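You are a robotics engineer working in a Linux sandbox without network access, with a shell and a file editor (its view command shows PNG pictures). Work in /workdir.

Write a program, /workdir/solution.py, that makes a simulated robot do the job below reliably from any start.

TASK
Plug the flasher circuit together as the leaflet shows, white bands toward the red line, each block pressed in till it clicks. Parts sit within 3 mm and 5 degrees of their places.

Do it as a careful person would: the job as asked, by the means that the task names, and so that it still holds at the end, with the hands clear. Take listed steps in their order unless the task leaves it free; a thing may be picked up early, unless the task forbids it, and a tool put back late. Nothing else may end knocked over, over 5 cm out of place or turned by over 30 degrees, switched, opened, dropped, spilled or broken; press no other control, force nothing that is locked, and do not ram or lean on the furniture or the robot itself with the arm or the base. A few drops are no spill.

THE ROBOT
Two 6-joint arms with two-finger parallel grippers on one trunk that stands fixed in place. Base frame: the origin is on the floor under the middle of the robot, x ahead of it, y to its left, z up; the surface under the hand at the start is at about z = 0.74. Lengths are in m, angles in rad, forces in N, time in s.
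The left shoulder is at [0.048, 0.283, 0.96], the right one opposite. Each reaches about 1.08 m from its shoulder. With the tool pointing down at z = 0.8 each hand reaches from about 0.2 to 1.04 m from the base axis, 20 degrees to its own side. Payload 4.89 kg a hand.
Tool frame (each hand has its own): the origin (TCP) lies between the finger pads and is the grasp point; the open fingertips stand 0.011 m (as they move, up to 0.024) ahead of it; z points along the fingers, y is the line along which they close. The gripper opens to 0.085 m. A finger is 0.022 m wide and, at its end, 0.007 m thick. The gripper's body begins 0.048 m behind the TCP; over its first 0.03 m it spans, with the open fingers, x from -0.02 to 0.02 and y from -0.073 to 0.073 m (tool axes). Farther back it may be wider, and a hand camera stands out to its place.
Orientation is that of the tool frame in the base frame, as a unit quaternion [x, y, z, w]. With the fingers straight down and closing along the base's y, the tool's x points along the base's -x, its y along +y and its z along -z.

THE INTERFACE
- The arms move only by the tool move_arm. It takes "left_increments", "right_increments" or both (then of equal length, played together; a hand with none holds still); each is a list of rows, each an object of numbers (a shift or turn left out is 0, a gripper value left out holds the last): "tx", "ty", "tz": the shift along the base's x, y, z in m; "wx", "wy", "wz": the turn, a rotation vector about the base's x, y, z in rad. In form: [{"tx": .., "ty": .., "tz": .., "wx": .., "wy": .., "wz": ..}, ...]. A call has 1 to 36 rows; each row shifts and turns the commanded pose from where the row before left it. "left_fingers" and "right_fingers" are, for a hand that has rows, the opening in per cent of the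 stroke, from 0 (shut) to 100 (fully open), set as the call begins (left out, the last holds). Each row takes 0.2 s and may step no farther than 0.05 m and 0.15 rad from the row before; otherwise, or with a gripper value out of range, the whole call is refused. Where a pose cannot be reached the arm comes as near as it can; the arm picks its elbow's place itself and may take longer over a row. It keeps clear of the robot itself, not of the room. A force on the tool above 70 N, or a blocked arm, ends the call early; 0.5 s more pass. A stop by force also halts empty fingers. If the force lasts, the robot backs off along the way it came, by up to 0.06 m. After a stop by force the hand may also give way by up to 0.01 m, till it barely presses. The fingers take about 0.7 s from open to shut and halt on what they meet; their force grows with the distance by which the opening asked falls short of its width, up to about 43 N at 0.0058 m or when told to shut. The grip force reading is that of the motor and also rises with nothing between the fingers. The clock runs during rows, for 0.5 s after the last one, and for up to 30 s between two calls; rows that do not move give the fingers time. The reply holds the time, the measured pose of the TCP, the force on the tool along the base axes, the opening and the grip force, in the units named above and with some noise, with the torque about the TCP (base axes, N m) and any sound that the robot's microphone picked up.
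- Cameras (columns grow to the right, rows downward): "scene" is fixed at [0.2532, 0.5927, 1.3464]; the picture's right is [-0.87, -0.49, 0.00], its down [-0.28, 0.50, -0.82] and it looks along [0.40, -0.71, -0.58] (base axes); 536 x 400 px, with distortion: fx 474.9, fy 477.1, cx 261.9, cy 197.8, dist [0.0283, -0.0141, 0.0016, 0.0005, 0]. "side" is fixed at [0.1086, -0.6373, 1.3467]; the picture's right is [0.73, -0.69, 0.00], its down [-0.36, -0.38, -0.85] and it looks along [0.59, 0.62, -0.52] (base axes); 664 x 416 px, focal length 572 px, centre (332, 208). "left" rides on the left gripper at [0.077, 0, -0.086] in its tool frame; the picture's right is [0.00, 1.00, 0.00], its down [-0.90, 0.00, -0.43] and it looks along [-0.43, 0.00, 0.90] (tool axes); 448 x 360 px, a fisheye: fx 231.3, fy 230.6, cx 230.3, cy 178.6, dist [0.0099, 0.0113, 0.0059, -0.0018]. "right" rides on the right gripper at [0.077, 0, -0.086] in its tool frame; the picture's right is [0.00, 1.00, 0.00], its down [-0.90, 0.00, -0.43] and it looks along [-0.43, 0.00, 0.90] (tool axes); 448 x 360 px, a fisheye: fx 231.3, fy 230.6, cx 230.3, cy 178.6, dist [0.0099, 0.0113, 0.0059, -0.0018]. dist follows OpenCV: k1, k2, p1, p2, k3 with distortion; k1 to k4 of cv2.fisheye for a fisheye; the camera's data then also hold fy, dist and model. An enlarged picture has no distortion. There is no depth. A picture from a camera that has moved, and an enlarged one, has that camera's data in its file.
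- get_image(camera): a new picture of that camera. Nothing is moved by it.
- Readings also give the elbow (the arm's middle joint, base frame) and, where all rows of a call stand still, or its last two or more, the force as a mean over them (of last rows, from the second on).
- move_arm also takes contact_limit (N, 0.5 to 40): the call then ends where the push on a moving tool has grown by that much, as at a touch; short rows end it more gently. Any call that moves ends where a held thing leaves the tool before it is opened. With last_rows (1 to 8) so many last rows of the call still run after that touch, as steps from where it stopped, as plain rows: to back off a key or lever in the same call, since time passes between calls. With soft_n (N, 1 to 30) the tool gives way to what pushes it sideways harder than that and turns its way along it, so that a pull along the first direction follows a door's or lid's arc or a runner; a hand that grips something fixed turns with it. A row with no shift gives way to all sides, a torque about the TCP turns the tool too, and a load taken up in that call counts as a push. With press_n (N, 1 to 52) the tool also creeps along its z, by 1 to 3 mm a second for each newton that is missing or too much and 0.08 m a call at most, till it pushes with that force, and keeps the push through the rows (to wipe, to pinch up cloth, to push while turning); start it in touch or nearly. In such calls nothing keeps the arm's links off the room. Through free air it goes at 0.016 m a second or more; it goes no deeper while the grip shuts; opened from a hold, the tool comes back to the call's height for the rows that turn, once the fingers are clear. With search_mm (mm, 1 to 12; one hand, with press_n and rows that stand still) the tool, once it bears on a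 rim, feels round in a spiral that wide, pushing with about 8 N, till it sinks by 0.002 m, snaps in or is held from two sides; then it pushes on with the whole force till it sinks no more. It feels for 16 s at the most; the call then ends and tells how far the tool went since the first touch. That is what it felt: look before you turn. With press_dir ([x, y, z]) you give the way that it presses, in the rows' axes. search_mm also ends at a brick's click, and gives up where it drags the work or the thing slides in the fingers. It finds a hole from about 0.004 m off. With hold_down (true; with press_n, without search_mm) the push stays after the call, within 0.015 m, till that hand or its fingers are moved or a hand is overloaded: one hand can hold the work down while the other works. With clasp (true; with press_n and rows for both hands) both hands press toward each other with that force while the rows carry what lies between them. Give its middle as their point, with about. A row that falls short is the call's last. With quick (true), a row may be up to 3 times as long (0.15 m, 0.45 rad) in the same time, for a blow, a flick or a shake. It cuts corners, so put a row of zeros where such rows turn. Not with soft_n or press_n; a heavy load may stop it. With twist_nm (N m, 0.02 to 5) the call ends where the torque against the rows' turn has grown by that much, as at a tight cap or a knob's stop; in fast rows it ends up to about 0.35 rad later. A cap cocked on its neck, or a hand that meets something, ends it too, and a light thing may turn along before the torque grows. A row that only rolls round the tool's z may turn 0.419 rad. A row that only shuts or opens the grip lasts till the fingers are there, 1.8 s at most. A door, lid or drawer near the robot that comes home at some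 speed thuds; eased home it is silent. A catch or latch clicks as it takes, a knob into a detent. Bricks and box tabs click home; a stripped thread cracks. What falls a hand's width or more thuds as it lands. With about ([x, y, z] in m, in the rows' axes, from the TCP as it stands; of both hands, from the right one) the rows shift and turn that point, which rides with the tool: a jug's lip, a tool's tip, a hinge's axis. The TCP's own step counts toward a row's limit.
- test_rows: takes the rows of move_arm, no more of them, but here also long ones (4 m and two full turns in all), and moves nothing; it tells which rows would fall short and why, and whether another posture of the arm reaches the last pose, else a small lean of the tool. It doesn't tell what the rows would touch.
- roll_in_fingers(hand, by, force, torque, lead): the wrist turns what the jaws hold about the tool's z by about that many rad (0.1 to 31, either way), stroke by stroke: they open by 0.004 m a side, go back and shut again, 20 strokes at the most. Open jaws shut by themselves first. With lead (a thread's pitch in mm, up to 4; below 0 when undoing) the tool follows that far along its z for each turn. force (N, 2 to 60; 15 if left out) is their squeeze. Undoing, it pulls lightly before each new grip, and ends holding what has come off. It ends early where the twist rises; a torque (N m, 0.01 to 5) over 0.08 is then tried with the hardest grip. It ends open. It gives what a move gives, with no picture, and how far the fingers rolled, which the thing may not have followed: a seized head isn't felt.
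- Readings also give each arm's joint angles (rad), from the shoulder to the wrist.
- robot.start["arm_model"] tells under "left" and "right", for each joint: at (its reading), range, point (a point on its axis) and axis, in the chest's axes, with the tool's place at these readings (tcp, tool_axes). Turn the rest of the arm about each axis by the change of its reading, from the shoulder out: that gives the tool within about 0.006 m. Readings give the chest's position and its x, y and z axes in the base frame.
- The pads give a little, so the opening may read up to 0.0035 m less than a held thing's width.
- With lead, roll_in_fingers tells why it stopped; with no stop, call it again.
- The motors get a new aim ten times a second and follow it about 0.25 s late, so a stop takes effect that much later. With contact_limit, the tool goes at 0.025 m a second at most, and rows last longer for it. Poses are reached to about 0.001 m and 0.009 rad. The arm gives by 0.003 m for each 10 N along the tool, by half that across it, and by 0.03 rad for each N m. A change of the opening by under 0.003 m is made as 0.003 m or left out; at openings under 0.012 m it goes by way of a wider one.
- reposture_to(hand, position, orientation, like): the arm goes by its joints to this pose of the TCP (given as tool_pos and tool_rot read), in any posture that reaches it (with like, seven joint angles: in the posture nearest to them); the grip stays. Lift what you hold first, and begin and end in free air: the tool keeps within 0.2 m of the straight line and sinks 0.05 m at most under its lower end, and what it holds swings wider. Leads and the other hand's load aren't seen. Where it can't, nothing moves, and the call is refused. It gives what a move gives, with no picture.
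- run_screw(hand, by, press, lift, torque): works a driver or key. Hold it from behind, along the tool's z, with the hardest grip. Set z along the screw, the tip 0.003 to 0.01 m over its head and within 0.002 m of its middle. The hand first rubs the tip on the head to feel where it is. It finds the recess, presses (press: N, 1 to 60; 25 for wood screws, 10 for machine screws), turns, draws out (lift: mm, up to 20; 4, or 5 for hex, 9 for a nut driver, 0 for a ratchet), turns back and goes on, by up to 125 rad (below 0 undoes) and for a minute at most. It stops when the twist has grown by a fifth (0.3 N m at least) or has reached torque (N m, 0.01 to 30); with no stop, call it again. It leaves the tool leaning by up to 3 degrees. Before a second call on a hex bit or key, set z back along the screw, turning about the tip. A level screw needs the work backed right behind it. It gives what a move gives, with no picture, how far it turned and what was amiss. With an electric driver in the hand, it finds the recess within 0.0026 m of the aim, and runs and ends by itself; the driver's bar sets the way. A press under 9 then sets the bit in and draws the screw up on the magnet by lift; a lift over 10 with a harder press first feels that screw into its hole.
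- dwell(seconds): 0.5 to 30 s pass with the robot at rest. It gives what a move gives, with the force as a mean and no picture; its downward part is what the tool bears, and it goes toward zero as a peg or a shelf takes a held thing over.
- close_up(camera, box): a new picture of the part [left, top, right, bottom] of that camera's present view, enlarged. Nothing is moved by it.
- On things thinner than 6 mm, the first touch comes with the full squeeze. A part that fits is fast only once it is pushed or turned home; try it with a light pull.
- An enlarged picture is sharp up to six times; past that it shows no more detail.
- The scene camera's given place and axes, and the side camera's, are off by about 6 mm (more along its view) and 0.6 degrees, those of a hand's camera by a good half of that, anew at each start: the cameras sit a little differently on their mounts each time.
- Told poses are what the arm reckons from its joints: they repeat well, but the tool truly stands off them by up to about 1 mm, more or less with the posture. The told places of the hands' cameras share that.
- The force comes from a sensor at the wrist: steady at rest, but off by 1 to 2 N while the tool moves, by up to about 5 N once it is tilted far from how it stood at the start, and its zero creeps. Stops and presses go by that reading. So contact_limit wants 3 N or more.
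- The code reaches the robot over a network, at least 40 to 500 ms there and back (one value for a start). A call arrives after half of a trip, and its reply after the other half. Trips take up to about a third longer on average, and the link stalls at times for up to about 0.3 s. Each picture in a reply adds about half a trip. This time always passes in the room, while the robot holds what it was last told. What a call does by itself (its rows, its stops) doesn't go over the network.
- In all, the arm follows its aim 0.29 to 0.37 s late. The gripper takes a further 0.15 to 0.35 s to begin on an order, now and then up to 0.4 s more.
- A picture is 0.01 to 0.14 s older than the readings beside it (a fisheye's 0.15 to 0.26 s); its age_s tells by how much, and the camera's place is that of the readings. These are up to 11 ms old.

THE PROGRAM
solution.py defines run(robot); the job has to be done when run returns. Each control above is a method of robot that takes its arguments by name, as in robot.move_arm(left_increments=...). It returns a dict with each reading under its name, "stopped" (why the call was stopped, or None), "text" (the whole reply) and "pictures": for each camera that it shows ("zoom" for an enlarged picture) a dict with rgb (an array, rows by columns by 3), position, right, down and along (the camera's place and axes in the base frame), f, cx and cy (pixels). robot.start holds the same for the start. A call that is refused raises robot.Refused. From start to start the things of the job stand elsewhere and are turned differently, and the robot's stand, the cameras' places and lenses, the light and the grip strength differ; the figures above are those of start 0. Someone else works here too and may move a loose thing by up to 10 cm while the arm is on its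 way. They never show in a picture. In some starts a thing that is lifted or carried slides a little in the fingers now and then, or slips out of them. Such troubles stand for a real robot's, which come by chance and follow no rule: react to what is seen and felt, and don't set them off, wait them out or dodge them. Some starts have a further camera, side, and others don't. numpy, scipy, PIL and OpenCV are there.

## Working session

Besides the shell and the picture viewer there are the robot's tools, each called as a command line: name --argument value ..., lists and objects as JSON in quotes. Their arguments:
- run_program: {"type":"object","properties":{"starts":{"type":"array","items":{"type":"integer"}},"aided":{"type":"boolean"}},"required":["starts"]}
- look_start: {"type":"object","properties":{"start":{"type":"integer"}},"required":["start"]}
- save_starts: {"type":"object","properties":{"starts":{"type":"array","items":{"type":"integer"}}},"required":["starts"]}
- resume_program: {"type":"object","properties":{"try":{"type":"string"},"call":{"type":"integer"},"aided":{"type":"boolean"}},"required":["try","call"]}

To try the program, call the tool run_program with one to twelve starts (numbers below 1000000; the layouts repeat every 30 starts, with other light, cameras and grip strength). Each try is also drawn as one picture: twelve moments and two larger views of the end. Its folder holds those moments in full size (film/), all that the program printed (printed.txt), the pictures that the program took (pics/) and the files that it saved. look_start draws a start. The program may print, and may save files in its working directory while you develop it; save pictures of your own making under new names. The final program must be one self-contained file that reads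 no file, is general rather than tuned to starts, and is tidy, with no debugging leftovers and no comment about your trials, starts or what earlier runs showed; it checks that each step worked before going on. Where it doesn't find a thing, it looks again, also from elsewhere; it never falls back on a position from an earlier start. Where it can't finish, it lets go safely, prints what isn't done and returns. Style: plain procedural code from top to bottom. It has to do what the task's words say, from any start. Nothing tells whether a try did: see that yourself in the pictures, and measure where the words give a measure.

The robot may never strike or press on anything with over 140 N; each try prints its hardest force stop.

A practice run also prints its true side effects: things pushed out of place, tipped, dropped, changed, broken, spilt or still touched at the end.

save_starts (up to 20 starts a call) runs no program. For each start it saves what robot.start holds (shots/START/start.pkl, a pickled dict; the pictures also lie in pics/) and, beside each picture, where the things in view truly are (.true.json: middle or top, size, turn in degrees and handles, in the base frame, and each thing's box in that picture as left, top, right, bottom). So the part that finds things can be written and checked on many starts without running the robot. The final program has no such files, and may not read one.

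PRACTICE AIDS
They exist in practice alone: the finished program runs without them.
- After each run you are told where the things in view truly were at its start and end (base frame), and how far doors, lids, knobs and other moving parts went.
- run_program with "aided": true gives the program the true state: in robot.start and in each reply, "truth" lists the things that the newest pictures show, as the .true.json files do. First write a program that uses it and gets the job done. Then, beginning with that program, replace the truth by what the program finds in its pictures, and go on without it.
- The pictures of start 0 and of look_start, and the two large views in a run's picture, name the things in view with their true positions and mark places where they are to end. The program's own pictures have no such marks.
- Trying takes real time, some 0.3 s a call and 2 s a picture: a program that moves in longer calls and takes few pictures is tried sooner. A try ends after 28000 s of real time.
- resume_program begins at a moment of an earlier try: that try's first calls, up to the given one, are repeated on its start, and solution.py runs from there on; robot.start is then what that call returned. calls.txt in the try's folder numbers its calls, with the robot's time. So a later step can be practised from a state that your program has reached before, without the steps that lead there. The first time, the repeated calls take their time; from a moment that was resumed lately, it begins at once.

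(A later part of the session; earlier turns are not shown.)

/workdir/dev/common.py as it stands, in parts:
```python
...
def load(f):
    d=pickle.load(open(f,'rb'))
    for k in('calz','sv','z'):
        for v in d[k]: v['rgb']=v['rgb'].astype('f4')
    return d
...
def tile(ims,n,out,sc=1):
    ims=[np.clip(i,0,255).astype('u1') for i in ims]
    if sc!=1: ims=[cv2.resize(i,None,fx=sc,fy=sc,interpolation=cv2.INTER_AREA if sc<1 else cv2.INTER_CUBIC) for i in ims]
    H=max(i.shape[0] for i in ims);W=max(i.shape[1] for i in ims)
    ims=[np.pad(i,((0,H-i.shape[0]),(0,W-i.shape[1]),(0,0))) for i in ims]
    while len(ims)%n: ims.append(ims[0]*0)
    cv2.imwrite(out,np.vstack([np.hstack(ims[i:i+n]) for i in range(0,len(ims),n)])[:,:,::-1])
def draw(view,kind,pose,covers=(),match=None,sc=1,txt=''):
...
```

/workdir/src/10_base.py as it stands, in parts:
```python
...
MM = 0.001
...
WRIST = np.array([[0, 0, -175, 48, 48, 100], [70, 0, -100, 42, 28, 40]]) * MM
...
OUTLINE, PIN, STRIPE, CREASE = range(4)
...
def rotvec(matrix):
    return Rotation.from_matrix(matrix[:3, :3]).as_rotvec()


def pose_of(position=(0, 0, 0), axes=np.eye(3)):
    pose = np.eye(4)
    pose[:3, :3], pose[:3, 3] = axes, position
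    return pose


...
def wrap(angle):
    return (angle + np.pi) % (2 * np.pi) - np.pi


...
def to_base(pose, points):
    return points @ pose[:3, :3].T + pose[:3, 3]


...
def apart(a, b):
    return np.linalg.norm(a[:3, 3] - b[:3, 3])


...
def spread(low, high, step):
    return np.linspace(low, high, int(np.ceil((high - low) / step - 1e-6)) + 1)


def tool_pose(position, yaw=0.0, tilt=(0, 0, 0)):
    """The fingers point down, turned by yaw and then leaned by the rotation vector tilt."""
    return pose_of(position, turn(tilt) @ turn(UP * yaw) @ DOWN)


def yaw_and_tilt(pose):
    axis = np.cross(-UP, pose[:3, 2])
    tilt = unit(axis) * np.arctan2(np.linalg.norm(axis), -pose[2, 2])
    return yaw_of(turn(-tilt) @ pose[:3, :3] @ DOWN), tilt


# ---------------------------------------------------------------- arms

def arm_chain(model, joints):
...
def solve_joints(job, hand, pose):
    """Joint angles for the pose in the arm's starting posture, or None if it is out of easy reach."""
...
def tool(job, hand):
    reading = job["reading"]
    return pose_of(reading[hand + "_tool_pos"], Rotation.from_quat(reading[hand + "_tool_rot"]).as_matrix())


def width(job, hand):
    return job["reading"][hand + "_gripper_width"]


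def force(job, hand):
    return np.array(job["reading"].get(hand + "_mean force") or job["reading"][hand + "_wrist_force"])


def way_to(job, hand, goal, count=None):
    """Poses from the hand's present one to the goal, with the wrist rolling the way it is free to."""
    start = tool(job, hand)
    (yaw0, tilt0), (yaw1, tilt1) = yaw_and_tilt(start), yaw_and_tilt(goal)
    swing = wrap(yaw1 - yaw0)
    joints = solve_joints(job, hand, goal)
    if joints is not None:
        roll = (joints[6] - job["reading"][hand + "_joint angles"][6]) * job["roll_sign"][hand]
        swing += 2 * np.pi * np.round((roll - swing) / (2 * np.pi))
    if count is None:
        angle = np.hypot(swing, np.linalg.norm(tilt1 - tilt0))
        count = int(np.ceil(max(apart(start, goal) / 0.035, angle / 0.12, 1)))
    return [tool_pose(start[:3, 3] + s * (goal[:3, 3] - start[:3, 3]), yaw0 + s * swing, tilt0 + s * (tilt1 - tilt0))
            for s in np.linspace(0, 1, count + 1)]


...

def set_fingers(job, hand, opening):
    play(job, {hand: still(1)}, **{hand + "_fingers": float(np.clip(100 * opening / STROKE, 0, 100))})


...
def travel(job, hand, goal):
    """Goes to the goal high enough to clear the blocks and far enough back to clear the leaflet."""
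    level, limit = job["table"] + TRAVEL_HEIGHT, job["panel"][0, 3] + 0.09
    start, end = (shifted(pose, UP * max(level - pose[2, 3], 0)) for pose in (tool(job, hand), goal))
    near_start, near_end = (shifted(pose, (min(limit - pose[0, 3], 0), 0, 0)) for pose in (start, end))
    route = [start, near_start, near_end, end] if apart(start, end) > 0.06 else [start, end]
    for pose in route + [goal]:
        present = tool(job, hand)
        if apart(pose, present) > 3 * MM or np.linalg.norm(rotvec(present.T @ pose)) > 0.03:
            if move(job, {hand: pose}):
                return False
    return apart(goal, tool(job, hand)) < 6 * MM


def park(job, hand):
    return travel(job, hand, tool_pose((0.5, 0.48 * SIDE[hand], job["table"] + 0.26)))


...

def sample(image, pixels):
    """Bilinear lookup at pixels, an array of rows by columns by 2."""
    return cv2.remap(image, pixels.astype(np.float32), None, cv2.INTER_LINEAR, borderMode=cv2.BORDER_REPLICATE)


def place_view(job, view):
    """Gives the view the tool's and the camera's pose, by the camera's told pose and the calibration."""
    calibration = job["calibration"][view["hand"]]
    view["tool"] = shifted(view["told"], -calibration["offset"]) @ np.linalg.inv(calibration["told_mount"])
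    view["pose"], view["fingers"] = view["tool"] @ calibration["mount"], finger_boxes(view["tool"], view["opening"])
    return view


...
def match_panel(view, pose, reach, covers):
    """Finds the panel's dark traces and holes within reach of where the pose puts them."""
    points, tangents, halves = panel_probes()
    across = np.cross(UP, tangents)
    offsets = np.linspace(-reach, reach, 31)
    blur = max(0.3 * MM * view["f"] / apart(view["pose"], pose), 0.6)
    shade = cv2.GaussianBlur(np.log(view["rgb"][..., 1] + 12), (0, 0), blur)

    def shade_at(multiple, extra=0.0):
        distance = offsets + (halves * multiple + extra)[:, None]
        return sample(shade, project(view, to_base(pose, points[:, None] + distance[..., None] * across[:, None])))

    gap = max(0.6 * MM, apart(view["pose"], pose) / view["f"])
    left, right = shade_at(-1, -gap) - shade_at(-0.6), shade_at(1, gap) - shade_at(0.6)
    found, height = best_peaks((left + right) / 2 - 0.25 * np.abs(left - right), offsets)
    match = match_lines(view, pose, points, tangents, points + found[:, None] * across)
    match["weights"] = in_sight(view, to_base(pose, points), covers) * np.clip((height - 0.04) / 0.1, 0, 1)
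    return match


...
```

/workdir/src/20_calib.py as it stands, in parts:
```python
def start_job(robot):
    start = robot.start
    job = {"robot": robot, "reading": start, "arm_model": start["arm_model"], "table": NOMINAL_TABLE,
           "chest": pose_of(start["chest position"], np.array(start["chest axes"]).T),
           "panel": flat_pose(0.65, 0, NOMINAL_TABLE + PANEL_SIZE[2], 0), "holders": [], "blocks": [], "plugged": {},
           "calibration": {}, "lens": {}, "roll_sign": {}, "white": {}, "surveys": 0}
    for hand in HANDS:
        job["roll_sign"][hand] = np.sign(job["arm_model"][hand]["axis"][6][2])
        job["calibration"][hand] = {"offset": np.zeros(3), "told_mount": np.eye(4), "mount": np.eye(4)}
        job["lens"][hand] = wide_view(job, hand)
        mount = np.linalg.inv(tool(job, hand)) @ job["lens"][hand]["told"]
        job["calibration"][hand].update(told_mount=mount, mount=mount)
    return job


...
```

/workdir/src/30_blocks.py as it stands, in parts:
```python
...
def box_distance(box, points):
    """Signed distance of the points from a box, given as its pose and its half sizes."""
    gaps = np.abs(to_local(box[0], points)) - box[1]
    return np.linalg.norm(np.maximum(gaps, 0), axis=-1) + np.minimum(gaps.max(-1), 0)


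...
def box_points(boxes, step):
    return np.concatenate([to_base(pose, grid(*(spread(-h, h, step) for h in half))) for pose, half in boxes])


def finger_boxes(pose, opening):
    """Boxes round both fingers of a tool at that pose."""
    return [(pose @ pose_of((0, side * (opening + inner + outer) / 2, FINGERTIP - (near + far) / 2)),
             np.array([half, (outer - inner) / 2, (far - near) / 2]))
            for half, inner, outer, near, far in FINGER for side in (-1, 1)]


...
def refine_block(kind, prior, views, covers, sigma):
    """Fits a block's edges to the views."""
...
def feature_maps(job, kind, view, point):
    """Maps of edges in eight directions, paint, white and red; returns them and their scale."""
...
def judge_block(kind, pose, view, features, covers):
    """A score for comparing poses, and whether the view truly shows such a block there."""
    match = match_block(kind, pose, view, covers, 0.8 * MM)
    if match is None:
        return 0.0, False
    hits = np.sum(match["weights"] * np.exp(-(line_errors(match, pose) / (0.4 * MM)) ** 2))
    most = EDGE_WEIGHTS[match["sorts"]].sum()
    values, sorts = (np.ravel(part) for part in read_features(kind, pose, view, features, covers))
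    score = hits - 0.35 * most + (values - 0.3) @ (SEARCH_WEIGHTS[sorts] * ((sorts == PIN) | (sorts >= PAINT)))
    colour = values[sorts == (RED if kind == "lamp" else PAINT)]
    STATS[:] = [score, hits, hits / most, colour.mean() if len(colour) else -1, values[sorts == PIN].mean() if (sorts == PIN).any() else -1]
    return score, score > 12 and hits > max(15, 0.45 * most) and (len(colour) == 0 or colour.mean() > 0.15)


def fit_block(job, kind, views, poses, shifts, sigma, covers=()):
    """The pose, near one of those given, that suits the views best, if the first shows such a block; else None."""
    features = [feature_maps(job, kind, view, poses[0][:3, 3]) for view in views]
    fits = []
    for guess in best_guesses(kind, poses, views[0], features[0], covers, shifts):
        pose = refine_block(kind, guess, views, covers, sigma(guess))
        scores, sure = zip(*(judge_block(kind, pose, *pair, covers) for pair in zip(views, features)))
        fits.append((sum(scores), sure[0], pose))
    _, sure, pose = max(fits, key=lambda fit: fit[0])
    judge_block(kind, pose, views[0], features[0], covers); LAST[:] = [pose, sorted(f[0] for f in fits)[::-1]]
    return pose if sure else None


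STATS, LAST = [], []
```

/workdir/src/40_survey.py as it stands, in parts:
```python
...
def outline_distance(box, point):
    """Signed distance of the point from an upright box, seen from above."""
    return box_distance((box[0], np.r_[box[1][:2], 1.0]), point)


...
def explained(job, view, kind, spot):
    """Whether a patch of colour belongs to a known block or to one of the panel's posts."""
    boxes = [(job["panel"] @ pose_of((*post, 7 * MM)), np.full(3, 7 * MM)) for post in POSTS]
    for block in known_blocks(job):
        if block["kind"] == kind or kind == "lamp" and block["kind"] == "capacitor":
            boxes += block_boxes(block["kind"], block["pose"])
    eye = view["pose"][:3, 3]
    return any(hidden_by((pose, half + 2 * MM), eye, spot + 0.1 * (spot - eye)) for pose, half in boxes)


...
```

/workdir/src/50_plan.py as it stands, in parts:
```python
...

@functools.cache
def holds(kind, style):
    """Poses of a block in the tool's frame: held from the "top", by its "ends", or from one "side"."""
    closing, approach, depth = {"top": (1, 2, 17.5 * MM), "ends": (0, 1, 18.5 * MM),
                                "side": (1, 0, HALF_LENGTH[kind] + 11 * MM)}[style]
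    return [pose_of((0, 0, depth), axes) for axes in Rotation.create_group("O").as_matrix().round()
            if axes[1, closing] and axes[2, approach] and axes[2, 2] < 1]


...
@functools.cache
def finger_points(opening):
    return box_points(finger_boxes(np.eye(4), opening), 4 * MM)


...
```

View /workdir/shots/13/pics/000_scene.png

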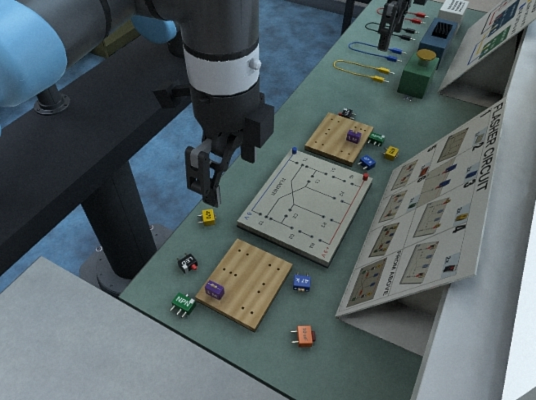

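```bash
cd /workdir && grep -n "measure_held" runs/013_start28/trace.txt | cut -c1-170 | sed -n 1,200p | grep -n "capacitor" ; cat > dev/t19.py <<'E'
exec(open('/workdir/dev/common.py').read())
L=pickle.load(open('runs/013_start28/log.pkl','rb')); job=L['job']
for i in (80,83,86):
    f=L['fits'][i]; v=dict(f['views'][0]); v['rgb']=v['rgb'].astype('f4'); kind=f['kind']; T=v['tool']
    g=np.linalg.inv(T)@f['guess']; print(i,'guess',g[:3,3]*1e3)
    F=feature_maps(job,kind,v,f['guess'][:3,3]); sigma=np.r_[0.2*MM,MM,3*MM,np.full(3,0.003)]
    for y in(-1.5,0,1.5):
        out=[]
        for dz in (-4,-2,0,2,4):
            h=g.copy(); h[1,3]=y*MM; h[2,3]+=dz*MM
            p=refine_block(kind,T@h,[v],[],sigma); s=judge_block(kind,p,v,F,[])
            out.append('%s %.0f %.2f'%(((np.linalg.inv(T)@p)[:3,3]*1e3).round(1),s[0],STATS[2]))
        print(y,out)
E
python3 dev/t19.py
```

```text
27:116:[374 600]  fit#68 measure_held capacitor left ok [48.35, 38.28, 0.7, 0.44, 0.94] [48.0, 41.0] hold [-0.3, -0.1, 18.4] [0.0, 1.0, -0.0]
28:118:[386 618]  fit#70 measure_held capacitor left ok [67.02, 52.57, 0.87, 0.81, 0.91] [67.0, 21.0] hold [-0.7, -1.6, 18.0] [0.0, -0.2, 0.0]
29:119:[391 628]  fit#71 measure_held capacitor right ok [30.87, 42.89, 0.65, 0.81, -1.0] [31.0] hold [-0.7, -0.0, 18.8] [0.0, -0.2, 0.0]
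30:121:[394 630]  fit#72 measure_held capacitor right ok [24.42, 32.1, 0.6, 0.8, -1.0] [24.0] hold [-0.7, -0.5, 18.8] [-0.0, -0.2, 0.0]
31:123:[397 631]  fit#73 measure_held capacitor right ok [32.3, 27.41, 0.51, 0.84, -1.0] [32.0] hold [-0.8, -1.0, 18.8] [-0.0, -0.2, 0.0]
32:132:[424 677]  fit#77 measure_held capacitor right ok [71.27, 41.0, 0.9, 1.0, 0.66] [71.0, 55.0] hold [-0.9, 0.1, 19.6] [0.0, -2.5, -0.0]
33:134:[437 695]  fit#79 measure_held capacitor right ok [43.63, 43.32, 0.98, 0.74, 0.72] [44.0, 3.0] hold [0.3, 0.3, 18.0] [0.0, 0.4, 0.0]
34:135:[442 705]  fit#80 measure_held capacitor left NO [24.39, 22.15, 0.41, 0.87, -1.0] [24.0] hold [0.3, 0.9, 16.4] [-0.0, 0.4, 0.0]
35:137:[447 715]  fit#81 measure_held capacitor right ok [56.27, 52.71, 0.86, 0.62, 0.76] [56.0, 13.0] hold [0.0, 0.7, 17.3] [0.0, 0.6, -0.0]
36:138:[452 725]  fit#82 measure_held capacitor left ok [22.65, 30.21, 0.56, 0.83, -1.0] [23.0] hold [0.0, 0.2, 17.0] [0.0, 0.6, -0.0]
37:140:[455 726]  fit#83 measure_held capacitor left NO [27.39, 21.06, 0.39, 0.89, -1.0] [27.0] hold [0.0, 1.0, 17.0] [0.0, 0.6, -0.0]
38:142:[460 736]  fit#84 measure_held capacitor right ok [60.71, 53.44, 0.87, 0.75, 0.81] [61.0, 13.0] hold [0.2, 0.6, 16.5] [0.0, 0.5, -0.0]
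39:143:[465 746]  fit#85 measure_held capacitor left ok [20.2, 27.59, 0.52, 0.85, -1.0] [20.0] hold [0.1, 0.4, 16.8] [0.0, 0.5, -0.0]
40:145:[468 748]  fit#86 measure_held capacitor left NO [27.83, 22.21, 0.42, 0.88, -1.0] [28.0] hold [0.1, 1.1, 16.9] [0.0, 0.5, -0.0]
41:154:[494 791]  fit#90 measure_held capacitor left ok [65.64, 35.79, 0.79, 1.0, 0.63] [66.0, 55.0] hold [-1.4, -0.2, 20.1] [-0.0, -2.7, 0.0]
42:156:[507 810]  fit#92 measure_held capacitor left ok [37.13, 36.36, 0.91, 0.93, 0.7] [37.0, 5.0] hold [0.4, -1.6, 16.8] [-0.0, -0.3, 0.0]
43:157:[512 820]  fit#93 measure_held capacitor right ok [35.6, 43.74, 0.8, 0.8, -1.0] [36.0] hold [0.4, 0.2, 17.2] [0.0, -0.3, -0.0]
44:159:[515 821]  fit#94 measure_held capacitor right ok [37.39, 45.38, 0.85, 0.81, -1.0] [37.0] hold [0.4, 0.2, 17.3] [0.0, -0.3, -0.0]
80 guess [ 0.3451  0.3326 17.9916]
-1.5 ['[ 0.4 -1.5 16.3] 16 0.39', '[ 0.3 -1.5 16.4] 17 0.39', '[ 0.3 -1.4 17.4] 12 0.35', '[ 0.3 -1.2 20. ] 9 0.29', '[ 0.4 -1.  22.7] 5 0.31']
0 ['[ 0.4 -0.3 16.4] 22 0.57', '[ 0.3 -0.4 16.5] 23 0.59', '[ 0.3 -0.3 17.5] 22 0.60', '[ 0.3 -0.4 20.1] 18 0.51', '[ 0.3 -0.3 22.4] 16 0.52']
1.5 ['[ 0.4  1.  16.3] 23 0.41', '[ 0.4  0.9 16.4] 24 0.41', '[ 0.3  0.9 17.5] 20 0.35', '[ 0.3  0.7 18.6] 21 0.34', '[ 0.4  0.4 22.3] 9 0.38']
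83 guess [ 0.0143  0.1989 16.9815]
-1.5 ['[ 0.  -1.7 13.2] 13 0.27', '[ 0.  -1.4 16.9] 22 0.47', '[ 0.  -1.4 17. ] 21 0.46', '[-0.  -1.3 18. ] 17 0.42', '[ 0.  -1.1 20.7] 13 0.36']
0 ['[ 0.  -0.2 13.3] 11 0.41', '[ 0.  -0.2 16.9] 24 0.59', '[ 0.  -0.2 17. ] 24 0.61', '[-0.  -0.2 18. ] 24 0.59', '[ 0.  -0.4 20.7] 18 0.52']
1.5 ['[ 0.   1.4 13.3] 3 0.23', '[ 0.1  1.1 16.8] 27 0.40', '[ 0.   1.1 16.9] 28 0.40', '[-0.  1. 18.] 24 0.39', '[ 0.   0.7 20.6] 15 0.34']
86 guess [ 0.1469  0.4461 16.7782]
-1.5 ['[ 0.2 -1.6 13.3] 14 0.28', '[ 0.2 -1.4 16.7] 26 0.47', '[ 0.1 -1.4 16.9] 24 0.46', '[ 0.1 -1.3 17.8] 18 0.40', '[ 0.2 -1.  21.2] 10 0.34']
0 ['[ 0.1 -0.1 13.2] 9 0.37', '[ 0.2 -0.1 16.7] 21 0.57', '[ 0.1 -0.1 16.8] 22 0.59', '[ 0.1 -0.1 17.9] 18 0.52', '[ 0.1 -0.4 20.8] 15 0.46']
1.5 ['[ 0.2  1.4 13.1] 5 0.24', '[ 0.2  1.1 16.7] 26 0.40', '[ 0.1  1.1 16.9] 28 0.41', '[ 0.1  1.  17.9] 17 0.37', '[ 0.1  0.8 20.2] 16 0.36']
```

```bash
cd /workdir && cat > dev/t20.py <<'E'
exec(open('/workdir/dev/common.py').read())
L=pickle.load(open('runs/013_start28/log.pkl','rb')); job=L['job']; ims=[]
for i in (83,94):
    f=L['fits'][i]; v=dict(f['views'][0]); v['rgb']=v['rgb'].astype('f4'); kind=f['kind']; T=v['tool']
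    g=np.linalg.inv(T)@f['guess']; sigma=np.r_[0.2*MM,MM,3*MM,np.full(3,0.003)]
    ims.append(draw(v,kind,None,sc=1))
    for y in(0,1.5):
        h=g.copy(); h[1,3]=y*MM
        p=refine_block(kind,T@h,[v],[],sigma); ims.append(draw(v,kind,p,sc=1))
print(ims[0].shape)
tile(ims,3,'v/a.png',1.0)
E
python3 dev/t20.py
```

```text
(448, 448, 3)
```

View /workdir/v/a.png

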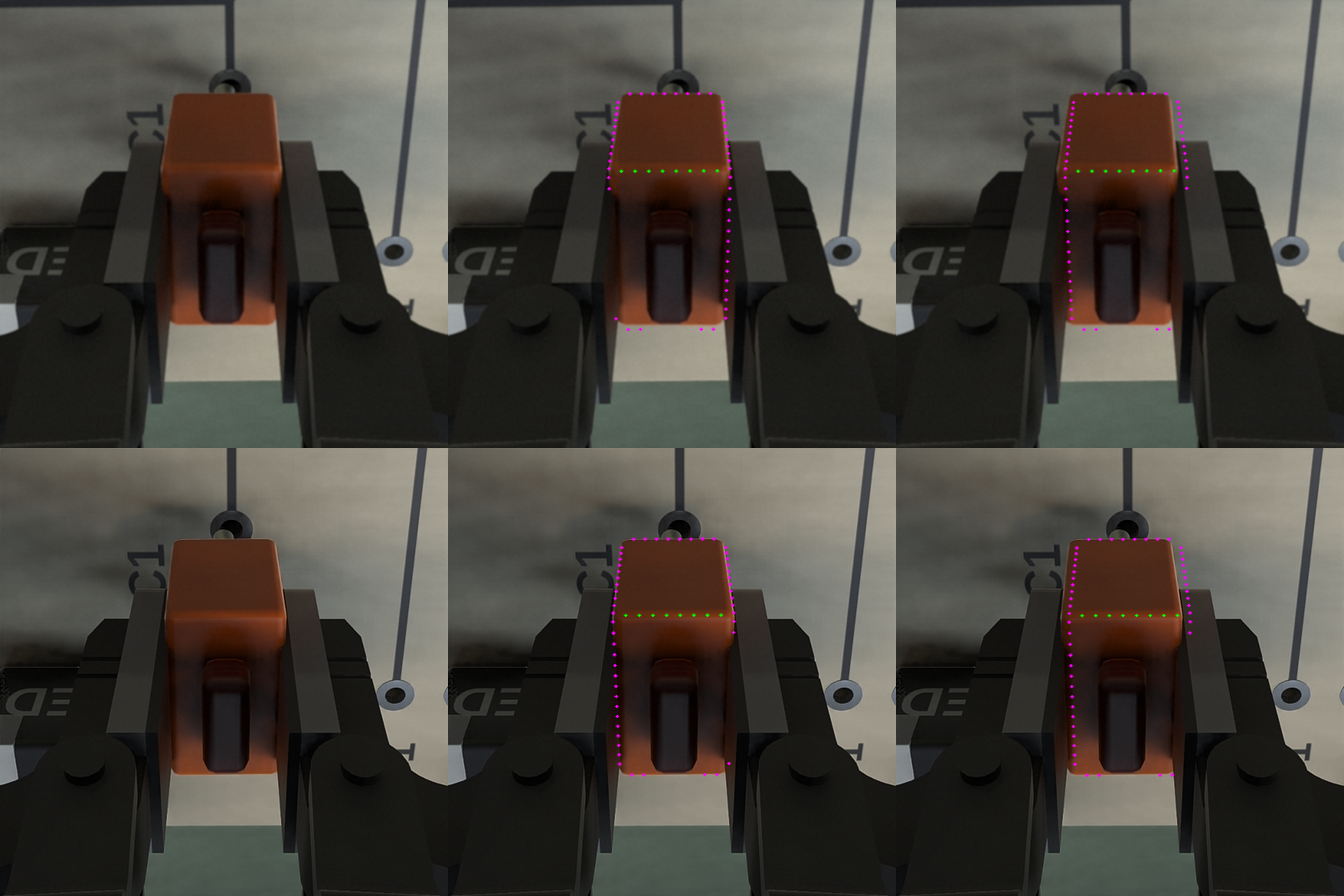

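```bash
cd /workdir && grep -n "left the tool\|survey\|identify blue\|GRASP\|PLUG" runs/013_start14/trace.txt | cut -c1-190 | sed -n 1,50p
```

```text
5:[41 86]  fit#1 identify blue left ok [57.78, 38.21, 0.76, 1.0, 0.93] [58.0, 25.0] [624.0, 244.0, 749.0] up [-0.0, -1.0, 0.0]
6:[42 86]  fit#2 identify blue left NO [6.12, 26.06, 0.37, 0.46, 0.18] [6.0, 2.0] [530.0, 7.0, 764.0] up [0.0, -0.0, 1.0]
14:[63 131]  fit#10 identify blue right NO [4.84, 23.43, 0.32, 0.51, -1.0] [5.0, 5.0] [536.0, -224.0, 764.0] up [-0.0, -0.0, 1.0]
19:[76 160]  fit#15 identify blue right ok [59.96, 40.54, 0.78, 1.0, 0.89] [60.0, 31.0] [636.0, -279.0, 749.0] up [-0.0, -1.0, 0.0]
20:[76 160] survey ['blue', 'blue', 'capacitor', 'capacitor', 'lamp', 'lamp', 'purple', 'purple', 'transistor', 'transistor', 'yellow', 'yellow'] 2
21:[79 168]  fit#16 identify blue left ok [59.85, 43.13, 0.82, 0.96, 0.89] [60.0, 37.0] [623.0, 245.0, 749.0] up [-0.0, -1.0, -0.0]
22:[80 168] GRASP ('blue', 'left', 'ends', [0.0, 0.0, 18.5], 44.0)
24:[90 189]   move left {} [0.6238, 0.2447, 0.8708] [0.5, -0.2, -0.1] 0.0 heard None stopped in row 4 (left hand): the held thing left the tool; the commanded pose is now the measured one
27:[114 231]  fit#19 identify blue right NO [8.83, 15.99, 0.22, 0.52, 0.52] [9.0, 8.0] [777.0, -566.0, 749.0] up [0.0, -1.0, 0.0]
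28:[115 231]  fit#20 identify blue right NO [6.4, 15.93, 0.22, 0.49, 0.49] [6.0, 3.0] [748.0, -574.0, 749.0] up [-0.0, -1.0, -0.0]
29:[118 239]  fit#21 identify blue right NO [11.49, 25.84, 0.36, 0.74, 0.04] [11.0, 9.0] [495.0, -310.0, 749.0] up [-0.0, -1.0, -0.0]
30:[118 239] survey ['blue', 'capacitor', 'capacitor', 'lamp', 'lamp', 'purple', 'purple', 'transistor', 'transistor', 'yellow', 'yellow'] 2
31:[120 244]  fit#22 identify blue right ok [72.15, 49.84, 0.9, 0.9, 0.85] [72.0, 40.0] [636.0, -279.0, 749.0] up [0.0, -1.0, -0.0]
32:[122 244]  fit#23 identify blue right NO [4.15, 15.65, 0.41, 0.46, -1.0] [4.0, 4.0] [517.0, -306.0, 764.0] up [-0.0, -0.0, 1.0]
33:[122 244] GRASP ('blue', 'right', 'ends', [0.0, 0.0, 18.5], 44.0)
45:[164 324] PLUG True ['R2']
46:[167 327]  fit#31 identify blue left NO [9.43, 14.67, 0.21, 0.91, -1.0] [9.0, 9.0] [502.0, 88.0, 764.0] up [0.0, 0.0, 1.0]
47:[168 327]  fit#32 identify blue left ok [62.23, 41.86, 0.83, 1.0, 0.95] [62.0, 28.0] [617.0, 249.0, 749.0] up [0.0, -1.0, -0.0]
54:[195 377] survey ['blue', 'capacitor', 'capacitor', 'lamp', 'lamp', 'purple', 'purple', 'transistor', 'transistor', 'yellow', 'yellow'] 2
55:[198 384]  fit#39 identify blue left ok [58.34, 40.14, 0.76, 0.99, 0.92] [58.0, 38.0] [616.0, 249.0, 749.0] up [-0.0, -1.0, -0.0]
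56:[199 384] GRASP ('blue', 'left', 'ends', [0.0, 0.0, 18.5], 44.0)
68:[240 458] PLUG True ['R2', 'R3']
70:[245 463]  fit#48 identify blue right NO [2.77, 0.07, 0.0, 0.18, 0.84] [3.0, 3.0] [543.0, -63.0, 756.0] up [-1.0, 0.0, -0.0]
71:[246 463]  fit#49 identify blue right NO [7.62, 0.19, 0.01, 0.25, 0.8] [8.0, 7.0] [543.0, -146.0, 756.0] up [-1.0, 0.0, 0.0]
72:[246 463] GRASP ('yellow', 'right', 'ends', [0.0, 0.0, 18.5], 44.0)
84:[287 540] PLUG True ['R2', 'R3', 'R1']
89:[296 551] GRASP ('yellow', 'left', 'ends', [0.0, 0.0, 18.5], 44.0)
101:[338 628] PLUG True ['R2', 'R3', 'R1', 'R4']
103:[343 634]  fit#69 identify blue right NO [9.33, 28.31, 0.4, 0.63, 0.07] [9.0, 8.0] [534.0, -283.0, 749.0] up [0.0, -1.0, 0.0]
104:[344 634]  fit#70 identify blue right NO [4.97, 24.24, 0.41, 0.46, 0.06] [5.0, 2.0] [539.0, -223.0, 756.0] up [-1.0, -0.0, -0.0]
105:[344 634] GRASP None
110:[356 662]  fit#72 identify blue right ok [13.42, 30.28, 0.46, 0.68, 0.04] [13.0, 12.0] [532.0, -283.0, 749.0] up [-0.0, -1.0, -0.0]
111:[357 662]  fit#73 identify blue right NO [6.34, 26.14, 0.33, 0.53, -1.0] [6.0, 6.0] [504.0, -273.0, 764.0] up [0.0, -0.0, 1.0]
112:[357 662] GRASP ('lamp', 'right', 'ends', [0.0, 0.0, 18.5], 44.0)
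124:[398 744] PLUG True ['R2', 'R3', 'R1', 'R4', 'D1']
126:[402 750] GRASP ('lamp', 'left', 'ends', [0.0, 0.0, 18.5], 44.0)
138:[443 831] PLUG True ['R2', 'R3', 'R1', 'R4', 'D1', 'D2']
140:[448 838] GRASP ('capacitor', 'right', 'ends', [0.0, 0.0, 18.5], 44.0)
152:[491 918] PLUG True ['R2', 'R3', 'R1', 'R4', 'D1', 'D2', 'C1']
154:[496 924]  fit#98 identify blue left NO [-4.11, 20.91, 0.3, 0.29, -1.0] [-4.0, -5.0] [538.0, 445.0, 764.0] up [0.0, -0.0, 1.0]
155:[496 924] GRASP ('capacitor', 'left', 'ends', [0.0, 0.0, 18.5], 44.0)
169:[541 1009] PLUG True ['R2', 'R3', 'R1', 'R4', 'D1', 'D2', 'C1', 'C2']
171:[546 1020] GRASP ('transistor', 'left', 'ends', [0.0, 0.0, 18.5], 50.0)
183:[588 1104] PLUG True ['R2', 'R3', 'R1', 'R4', 'D1', 'D2', 'C1', 'C2', 'T2']
185:[592 1109] GRASP ('transistor', 'right', 'ends', [3.0, 0.0, 18.5], 50.0)
197:[634 1189] PLUG True ['R2', 'R3', 'R1', 'R4', 'D1', 'D2', 'C1', 'C2', 'T2', 'T1']
```

```bash
cd /workdir && cp -r src src_013 && python3 - <<'E'
import re
def sub(path, old, new, count=1):
    s=open(path).read()
    assert s.count(old)>=1, (path, old[:60])
    assert count!=1 or s.count(old)==1, (path, 'many', old[:60])
    open(path,'w').write(s.replace(old,new))
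def cut(path, name):
    s=open(path).read()
    m=re.search(r'(?:@functools.cache\n)?def %s\(.*?\n\n\n(?=\S)'%name, s+'\n\nX', re.S)
    t=m.group(0); s2=(s+'\n\nX').replace(t,'')[:-1].rstrip('\n')+'\n'
    open(path,'w').write(s2); return t
B='src/10_base.py'; K='src/30_blocks.py'; S='src/40_survey.py'; P='src/50_plan.py'; H='src/60_handle.py'; C='src/20_calib.py'
boxes=''.join(cut(K,n) for n in('box_distance','hidden_by','box_points','finger_boxes'))
sight=cut(K,'in_sight'); cut(P,'finger_points')
boxes+='''@functools.cache
def hand_points(opening):
    """Points that fill the fingers, the wrist and the camera, in the tool's frame."""
    wrist = [(pose_of(box[:3]), box[3:]) for box in WRIST]
    return np.r_[box_points(finger_boxes(np.eye(4), opening), 4 * MM), box_points(wrist, 10 * MM)]


'''
sub(B,'# ---------------------------------------------------------------- arms\n',boxes+'# ---------------------------------------------------------------- arms\n')
sub(B,'def sample(image, pixels):',sight+'def sample(image, pixels):')
# one hand at a time
for f in(B,C,S,H):
    s=open(f).read()
    s=re.sub(r'\b(move|play)\(job, \{(hand|taker|giver|load\["hand"\]): ',r'\1(job, \2, @@',s)
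    while '@@' in s:
        i=s.index('@@'); d=0; j=i
        while not(s[j]=='}' and d==0):
            d+=(s[j]=='{')-(s[j]=='}'); j+=1
        s=s[:i]+s[i+2:j]+s[j+1:]
    open(f,'w').write(s)
s=open(B).read()
a=s.index('def way_to('); b=s.index('def set_fingers(')
s=s[:a]+'''def way_to(job, hand, goal):
    """Poses from the hand's present one to the goal, with the wrist rolling the way it is free to."""
    start = tool(job, hand)
    (yaw0, tilt0), (yaw1, tilt1) = yaw_and_tilt(start), yaw_and_tilt(goal)
    swing = wrap(yaw1 - yaw0)
    joints = solve_joints(job, hand, goal)
    if joints is not None:
        roll = (joints[6] - job["reading"][hand + "_joint angles"][6]) * job["roll_sign"][hand]
        swing += 2 * np.pi * np.round((roll - swing) / (2 * np.pi))
    steps = max(apart(start, goal) / 0.035, np.hypot(swing, np.linalg.norm(tilt1 - tilt0)) / 0.12, 1)
    return [tool_pose(start[:3, 3] + s * (goal[:3, 3] - start[:3, 3]), yaw0 + s * swing, tilt0 + s * (tilt1 - tilt0))
            for s in spread(0, 1, 1 / steps)]


def rows_along(poses):
    steps = [np.r_[b[:3, 3] - a[:3, 3], rotvec(b[:3, :3] @ a[:3, :3].T)] for a, b in zip(poses, poses[1:])]
    return [dict(zip(("tx", "ty", "tz", "wx", "wy", "wz"), map(float, step))) for step in steps]


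def still(count):
    return [{"tx": 0.0} for _ in range(count)]


def play(job, hand, rows, **options):
    """Plays the rows; returns why the robot stopped, or None."""
    for first in range(0, len(rows), 36):
        job["reading"] = job["robot"].move_arm(**{hand + "_increments": rows[first:first + 36]}, **options)
        if job["reading"]["stopped"]:
            break
    return job["reading"]["stopped"]


def leaflet_gap(job, points):
    return np.inf if job["leaflet"] is None else box_distance(job["leaflet"], points).min()


def move(job, hand, goal, **options):
    """Moves the hand straight to the goal unless it would meet the leaflet; returns why it fell short, or None."""
    way, points = way_to(job, hand, goal), hand_points(round(width(job, hand), 3))
    gaps = [leaflet_gap(job, to_base(pose, points)) for pose in way]
    if min(gaps) < min(gaps[0], 0) - 2 * MM:
        return "the leaflet is in the way"
    return play(job, hand, rows_along(way) + still(2), **options)


'''+s[b:]
a=s.index('    route = [start'); b=s.index('def park(')
s=s[:a]+'''    route = [start, near_start, near_end, end] if apart(start, end) > 0.06 else [start, end]
    for pose, options in [(pose, {}) for pose in route] + [(goal, {"contact_limit": 8.0})]:
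        present = tool(job, hand)
        if apart(pose, present) > 3 * MM or np.linalg.norm(rotvec(present.T @ pose)) > 0.03:
            if move(job, hand, pose, **options):
                return False
    return apart(goal, tool(job, hand)) < 6 * MM


'''+s[b:]
s=s.replace('"""Goes to the goal high enough to clear the blocks and far enough back to clear the leaflet."""','"""Goes over the blocks and in front of the leaflet, then gently down to the goal; returns whether it got there."""')
fo=cut(B,'force') if 'force(job' not in open(H).read() else ''
s=s.replace(fo,'') if fo else s
open(B,'w').write(s)
sub(C,'''"holders": [], "blocks": [], "plugged": {},
           "calibration": {}, "lens": {}, "roll_sign": {}, "white": {}, "surveys": 0}''','''"leaflet": None, "holders": [],
           "blocks": [], "plugged": {}, "setbacks": [], "calibration": {}, "lens": {}, "roll_sign": {}, "white": {}}''')
sub(K,'''    STATS[:] = [score, hits, hits / most, colour.mean() if len(colour) else -1, values[sorts == PIN].mean() if (sorts == PIN).any() else -1]
''','')
sub(K,'''    judge_block(kind, pose, views[0], features[0], covers); LAST[:] = [pose, sorted(f[0] for f in fits)[::-1]]
''','')
sub(K,'''

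STATS, LAST = [], []''','')
E
grep -n "move(job\|play(job" src/*.py | cut -c1-170; grep -n "def force" src/*.py
```

```text
src/10_base.py:246:def play(job, hand, rows, **options):
src/10_base.py:259:def move(job, hand, goal, **options):
src/10_base.py:265:    return play(job, hand, rows_along(way) + still(2), **options)
src/10_base.py:269:    play(job, hand, still(1), **{hand + "_fingers": float(np.clip(100 * opening / STROKE, 0, 100))})
src/10_base.py:286:            if move(job, hand, pose, **options):
src/20_calib.py:20:        move(job, hand, shifted(tool(job, hand), UP * (job["table"] + 0.31 - tool(job, hand)[2, 3])))
src/20_calib.py:21:        move(job, hand, tool_pose((x, y * SIDE[hand], job["table"] + 0.31)))
src/20_calib.py:71:        if solve_joints(job, hand, pose) is not None and not move(job, hand, pose):
src/40_survey.py:170:            if solve_joints(job, hand, pose) is not None and not move(job, hand, pose):
src/60_handle.py:54:    move(job, hand, backed(goal, 0.028))
src/60_handle.py:55:    if not move(job, hand, goal, contact_limit=5.0) or apart(goal, tool(job, hand)) < 2 * MM:
src/60_handle.py:60:    move(job, hand, start)
src/60_handle.py:85:    move(job, hand, backed(goal, 0.02), contact_limit=30.0)
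src/60_handle.py:86:    move(job, hand, above)
src/60_handle.py:102:    if travel(job, taker, backed(goal, 0.1)) and not move(job, taker, backed(goal, 0.05)) and holding(job, load):
src/60_handle.py:107:        move(job, taker, backed(tool(job, taker), 0.06))
src/60_handle.py:111:    move(job, giver, backed(tool(job, giver), 0.06))
src/60_handle.py:145:            move(job, hand, goal)
src/60_handle.py:163:    move(job, hand, shifted(home, UP * 2 * MM), contact_limit=8.0)
src/60_handle.py:168:        play(job, hand, still(8), press_n=push, press_dir=[0.0, 0.0, -1.0], **({"search_mm": 4.0} if on_rim else {}))
src/60_handle.py:174:    move(job, load["hand"], backed(tool(job, load["hand"]), 0.05))
src/60_handle.py:218:            move(job, hand, above, contact_limit=30.0)
src/60_handle.py:226:        move(job, hand, shifted(rest, -UP * 3 * MM), contact_limit=3.0)
src/60_handle.py:241:        move(job, hand, backed(press, -4 * MM), contact_limit=3.0)
src/60_handle.py:244:            play(job, hand, still(2) + rows_along(poses) + still(1), press_n=5.0)
src/60_handle.py:246:        move(job, hand, backed(tool(job, hand), 0.04))
```

```bash
cd /workdir && cat runs/01[23]_*/trace.txt | grep identify | awk '{gsub(/[\[\],]/," "); print $5,$7,$8,$9,$10,$11,$12}' | sort -k3 -n | awk '$2=="ok"' | head -20; echo; cat runs/01[23]_*/trace.txt | grep identify | awk '{gsub(/[\[\],]/," "); print $5,$7,$8,$9,$10,$11,$12}' | sort -k3 -n | awk '$2=="NO"' | tail -12; python3 - <<'E'
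import json,glob
print(json.load(open('/workdir/shots/12/pics/000_scene.true.json'))['things'][:4])
E
```

```text
blue ok 13.42 30.28 0.46 0.68 0.04
blue ok 14.57 34.62 0.48 0.46 -1.0
yellow ok 22.81 33.77 0.64 1.0 -1.0
purple ok 27.95 48.76 0.62 0.42 -1.0
blue ok 33.37 42.75 0.88 1.0 -1.0
purple ok 36.16 42.65 0.55 0.94 -1.0
yellow ok 36.29 45.67 0.94 1.0 -1.0
purple ok 40.34 43.04 0.59 1.0 -1.0
purple ok 41.01 53.1 0.68 0.59 -1.0
yellow ok 41.08 44.95 0.63 0.55 0.91
purple ok 41.28 46.62 0.6 0.98 -1.0
purple ok 43.88 46.58 0.64 1.0 -1.0
purple ok 45.27 48.34 0.67 0.99 -1.0
purple ok 45.74 48.48 0.67 1.0 -1.0
yellow ok 46.31 58.53 0.83 1.0 -1.0
purple ok 46.65 49.64 0.68 0.99 -1.0
yellow ok 46.73 28.71 0.55 1.0 0.85
purple ok 47.59 50.43 0.7 1.0 -1.0
yellow ok 47.92 36.67 0.73 0.66 0.88
yellow ok 48.55 45.43 0.94 1.0 -1.0

lamp NO 19.34 34.64 0.35 1.0 0.04
lamp NO 19.42 14.63 0.21 0.94 0.53
transistor NO 20.64 10.05 0.08 0.85 -1.0
lamp NO 20.79 29.24 0.37 1.0 0.04
blue NO 21.86 19.54 0.33 0.92 0.18
lamp NO 22.27 26.83 0.24 0.86 0.34
lamp NO 22.82 39.43 0.39 0.87 0.04
lamp NO 30.72 32.32 0.39 0.99 0.06
yellow NO 41.06 43.51 0.82 0.11 0.87
transistor NO 50.03 33.77 0.43 0.41 0.77
transistor NO 51.54 34.9 0.44 0.42 0.78
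lamp NO 65.56 29.82 0.44 1.0 0.94
[{'name': 'plug-in panel', 'centre': [0.667, 0.06, 0.759], 'size': [0.264, 0.214, 0.038], 'yaw': -90.0, 'tilt': 0, 'foot_top_z': [0.74, 0.778], 'box': [174, 177, 286, 249]}, {'name': 'blue resistor block', 'centre': [0.621, 0.48, 0.749], 'size': [0.018, 0.032, 0.041], 'yaw': -37.0, 'tilt': 90, 'foot_top_z': [0.74, 0.758], 'box': [163, 315, 183, 334]}, {'name': 'capacitor block', 'centre': [0.536, 0.253, 0.749], 'size': [0.032, 0.018, 0.043], 'yaw': 80.0, 'tilt': 90, 'foot_top_z': [0.74, 0.758], 'box': [242, 257, 262, 273]}, {'name': 'lamp block', 'centre': [0.566, 0.355, 0.749], 'size': [0.018, 0.032, 0.046], 'yaw': 79.0, 'tilt': 90, 'foot_top_z': [0.74, 0.758], 'box': [213, 282, 231, 299]}]
```

```bash
cd /workdir && cat runs/01[23]_*/trace.txt | grep "fit#" | grep -v identify | awk '{gsub(/[\[\],]/," "); print $4,$5,$7,$8,$9,$10,$11,$12}' | sort -k4 -n | head -24; echo; cat runs/01[23]_*/trace.txt | grep "fit#" | grep -v identify | awk '{gsub(/[\[\],]/," "); print $4,$5,$7,$8,$9,$10,$11,$12}' | sort -k6 -n | head -14; grep -n "identify.*NO \[\(50\|51\|65\|30\)" runs/013*/trace.txt | cut -c1-200
```

```text
measure_held capacitor ok 20.2 27.59 0.52 0.85 -1.0
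hand_over blue ok 20.59 32.46 0.62 0.67 -1.0
hand_over capacitor ok 21.38 36.72 0.85 0.64 -1.0
hand_over capacitor ok 22.6 36.74 0.81 0.79 -1.0
measure_held capacitor ok 22.65 30.21 0.56 0.83 -1.0
measure_held capacitor NO 24.39 22.15 0.41 0.87 -1.0
measure_held capacitor ok 24.42 32.1 0.6 0.8 -1.0
measure_held yellow ok 24.63 28.71 0.5 0.8 -1.0
hand_over blue ok 25.49 37.1 0.72 0.73 -1.0
hand_over yellow ok 25.98 34.97 0.77 0.76 -1.0
hand_over yellow ok 26.24 35.58 0.77 0.76 -1.0
hand_over yellow ok 26.56 36.4 0.71 0.77 -1.0
measure_held capacitor NO 27.39 21.06 0.39 0.89 -1.0
measure_held capacitor NO 27.83 22.21 0.42 0.88 -1.0
hand_over blue ok 27.85 37.57 0.81 0.73 -1.0
hand_over blue ok 28.14 37.72 0.81 0.74 -1.0
measure_held blue ok 28.21 28.56 0.5 0.92 -1.0
hand_over blue ok 28.45 38.34 0.83 0.72 -1.0
hand_over yellow ok 28.89 36.83 0.87 0.76 -1.0
hand_over capacitor ok 28.93 42.9 0.82 0.78 -1.0
hand_over blue ok 28.94 36.63 0.88 0.75 -1.0
hand_over capacitor ok 28.94 46.49 0.92 0.7 -1.0
measure_held capacitor ok 29.78 32.98 0.97 1.0 0.47
hand_over capacitor ok 29.82 40.97 0.81 0.73 -1.0

measure_held capacitor NO 27.39 21.06 0.39 0.89 -1.0
measure_held capacitor NO 24.39 22.15 0.41 0.87 -1.0
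measure_held capacitor NO 27.83 22.21 0.42 0.88 -1.0
measure_held blue ok 28.21 28.56 0.5 0.92 -1.0
measure_held yellow ok 24.63 28.71 0.5 0.8 -1.0
measure_held capacitor ok 32.3 27.41 0.51 0.84 -1.0
measure_held capacitor ok 20.2 27.59 0.52 0.85 -1.0
measure_held blue ok 30.84 30.62 0.53 0.94 -1.0
measure_held blue ok 30.67 31.22 0.54 0.91 -1.0
measure_held blue ok 30.69 31.13 0.54 0.92 -1.0
measure_held blue ok 31.21 31.11 0.54 0.93 -1.0
measure_held yellow ok 31.95 31.12 0.54 0.96 -1.0
measure_held blue ok 31.46 31.85 0.55 0.92 -1.0
measure_held blue ok 30.72 32.7 0.56 0.88 -1.0
runs/013_start13/trace.txt:114:[350 563]  fit#63 identify lamp right NO [65.56, 29.82, 0.44, 1.0, 0.94] [66.0, 29.0] [475.0, -198.0, 749.0] up [0.0, -1.0, -0.0]
runs/013_start22/trace.txt:143:[453 772]  fit#84 identify transistor left NO [50.03, 33.77, 0.43, 0.41, 0.77] [50.0, 20.0] [636.0, 352.0, 748.0] up [0.0, -1.0, 0.0]
runs/013_start22/trace.txt:145:[456 772]  fit#86 identify transistor left NO [51.54, 34.9, 0.44, 0.42, 0.78] [52.0, 22.0] [636.0, 352.0, 748.0] up [0.0, -1.0, -0.0]
```

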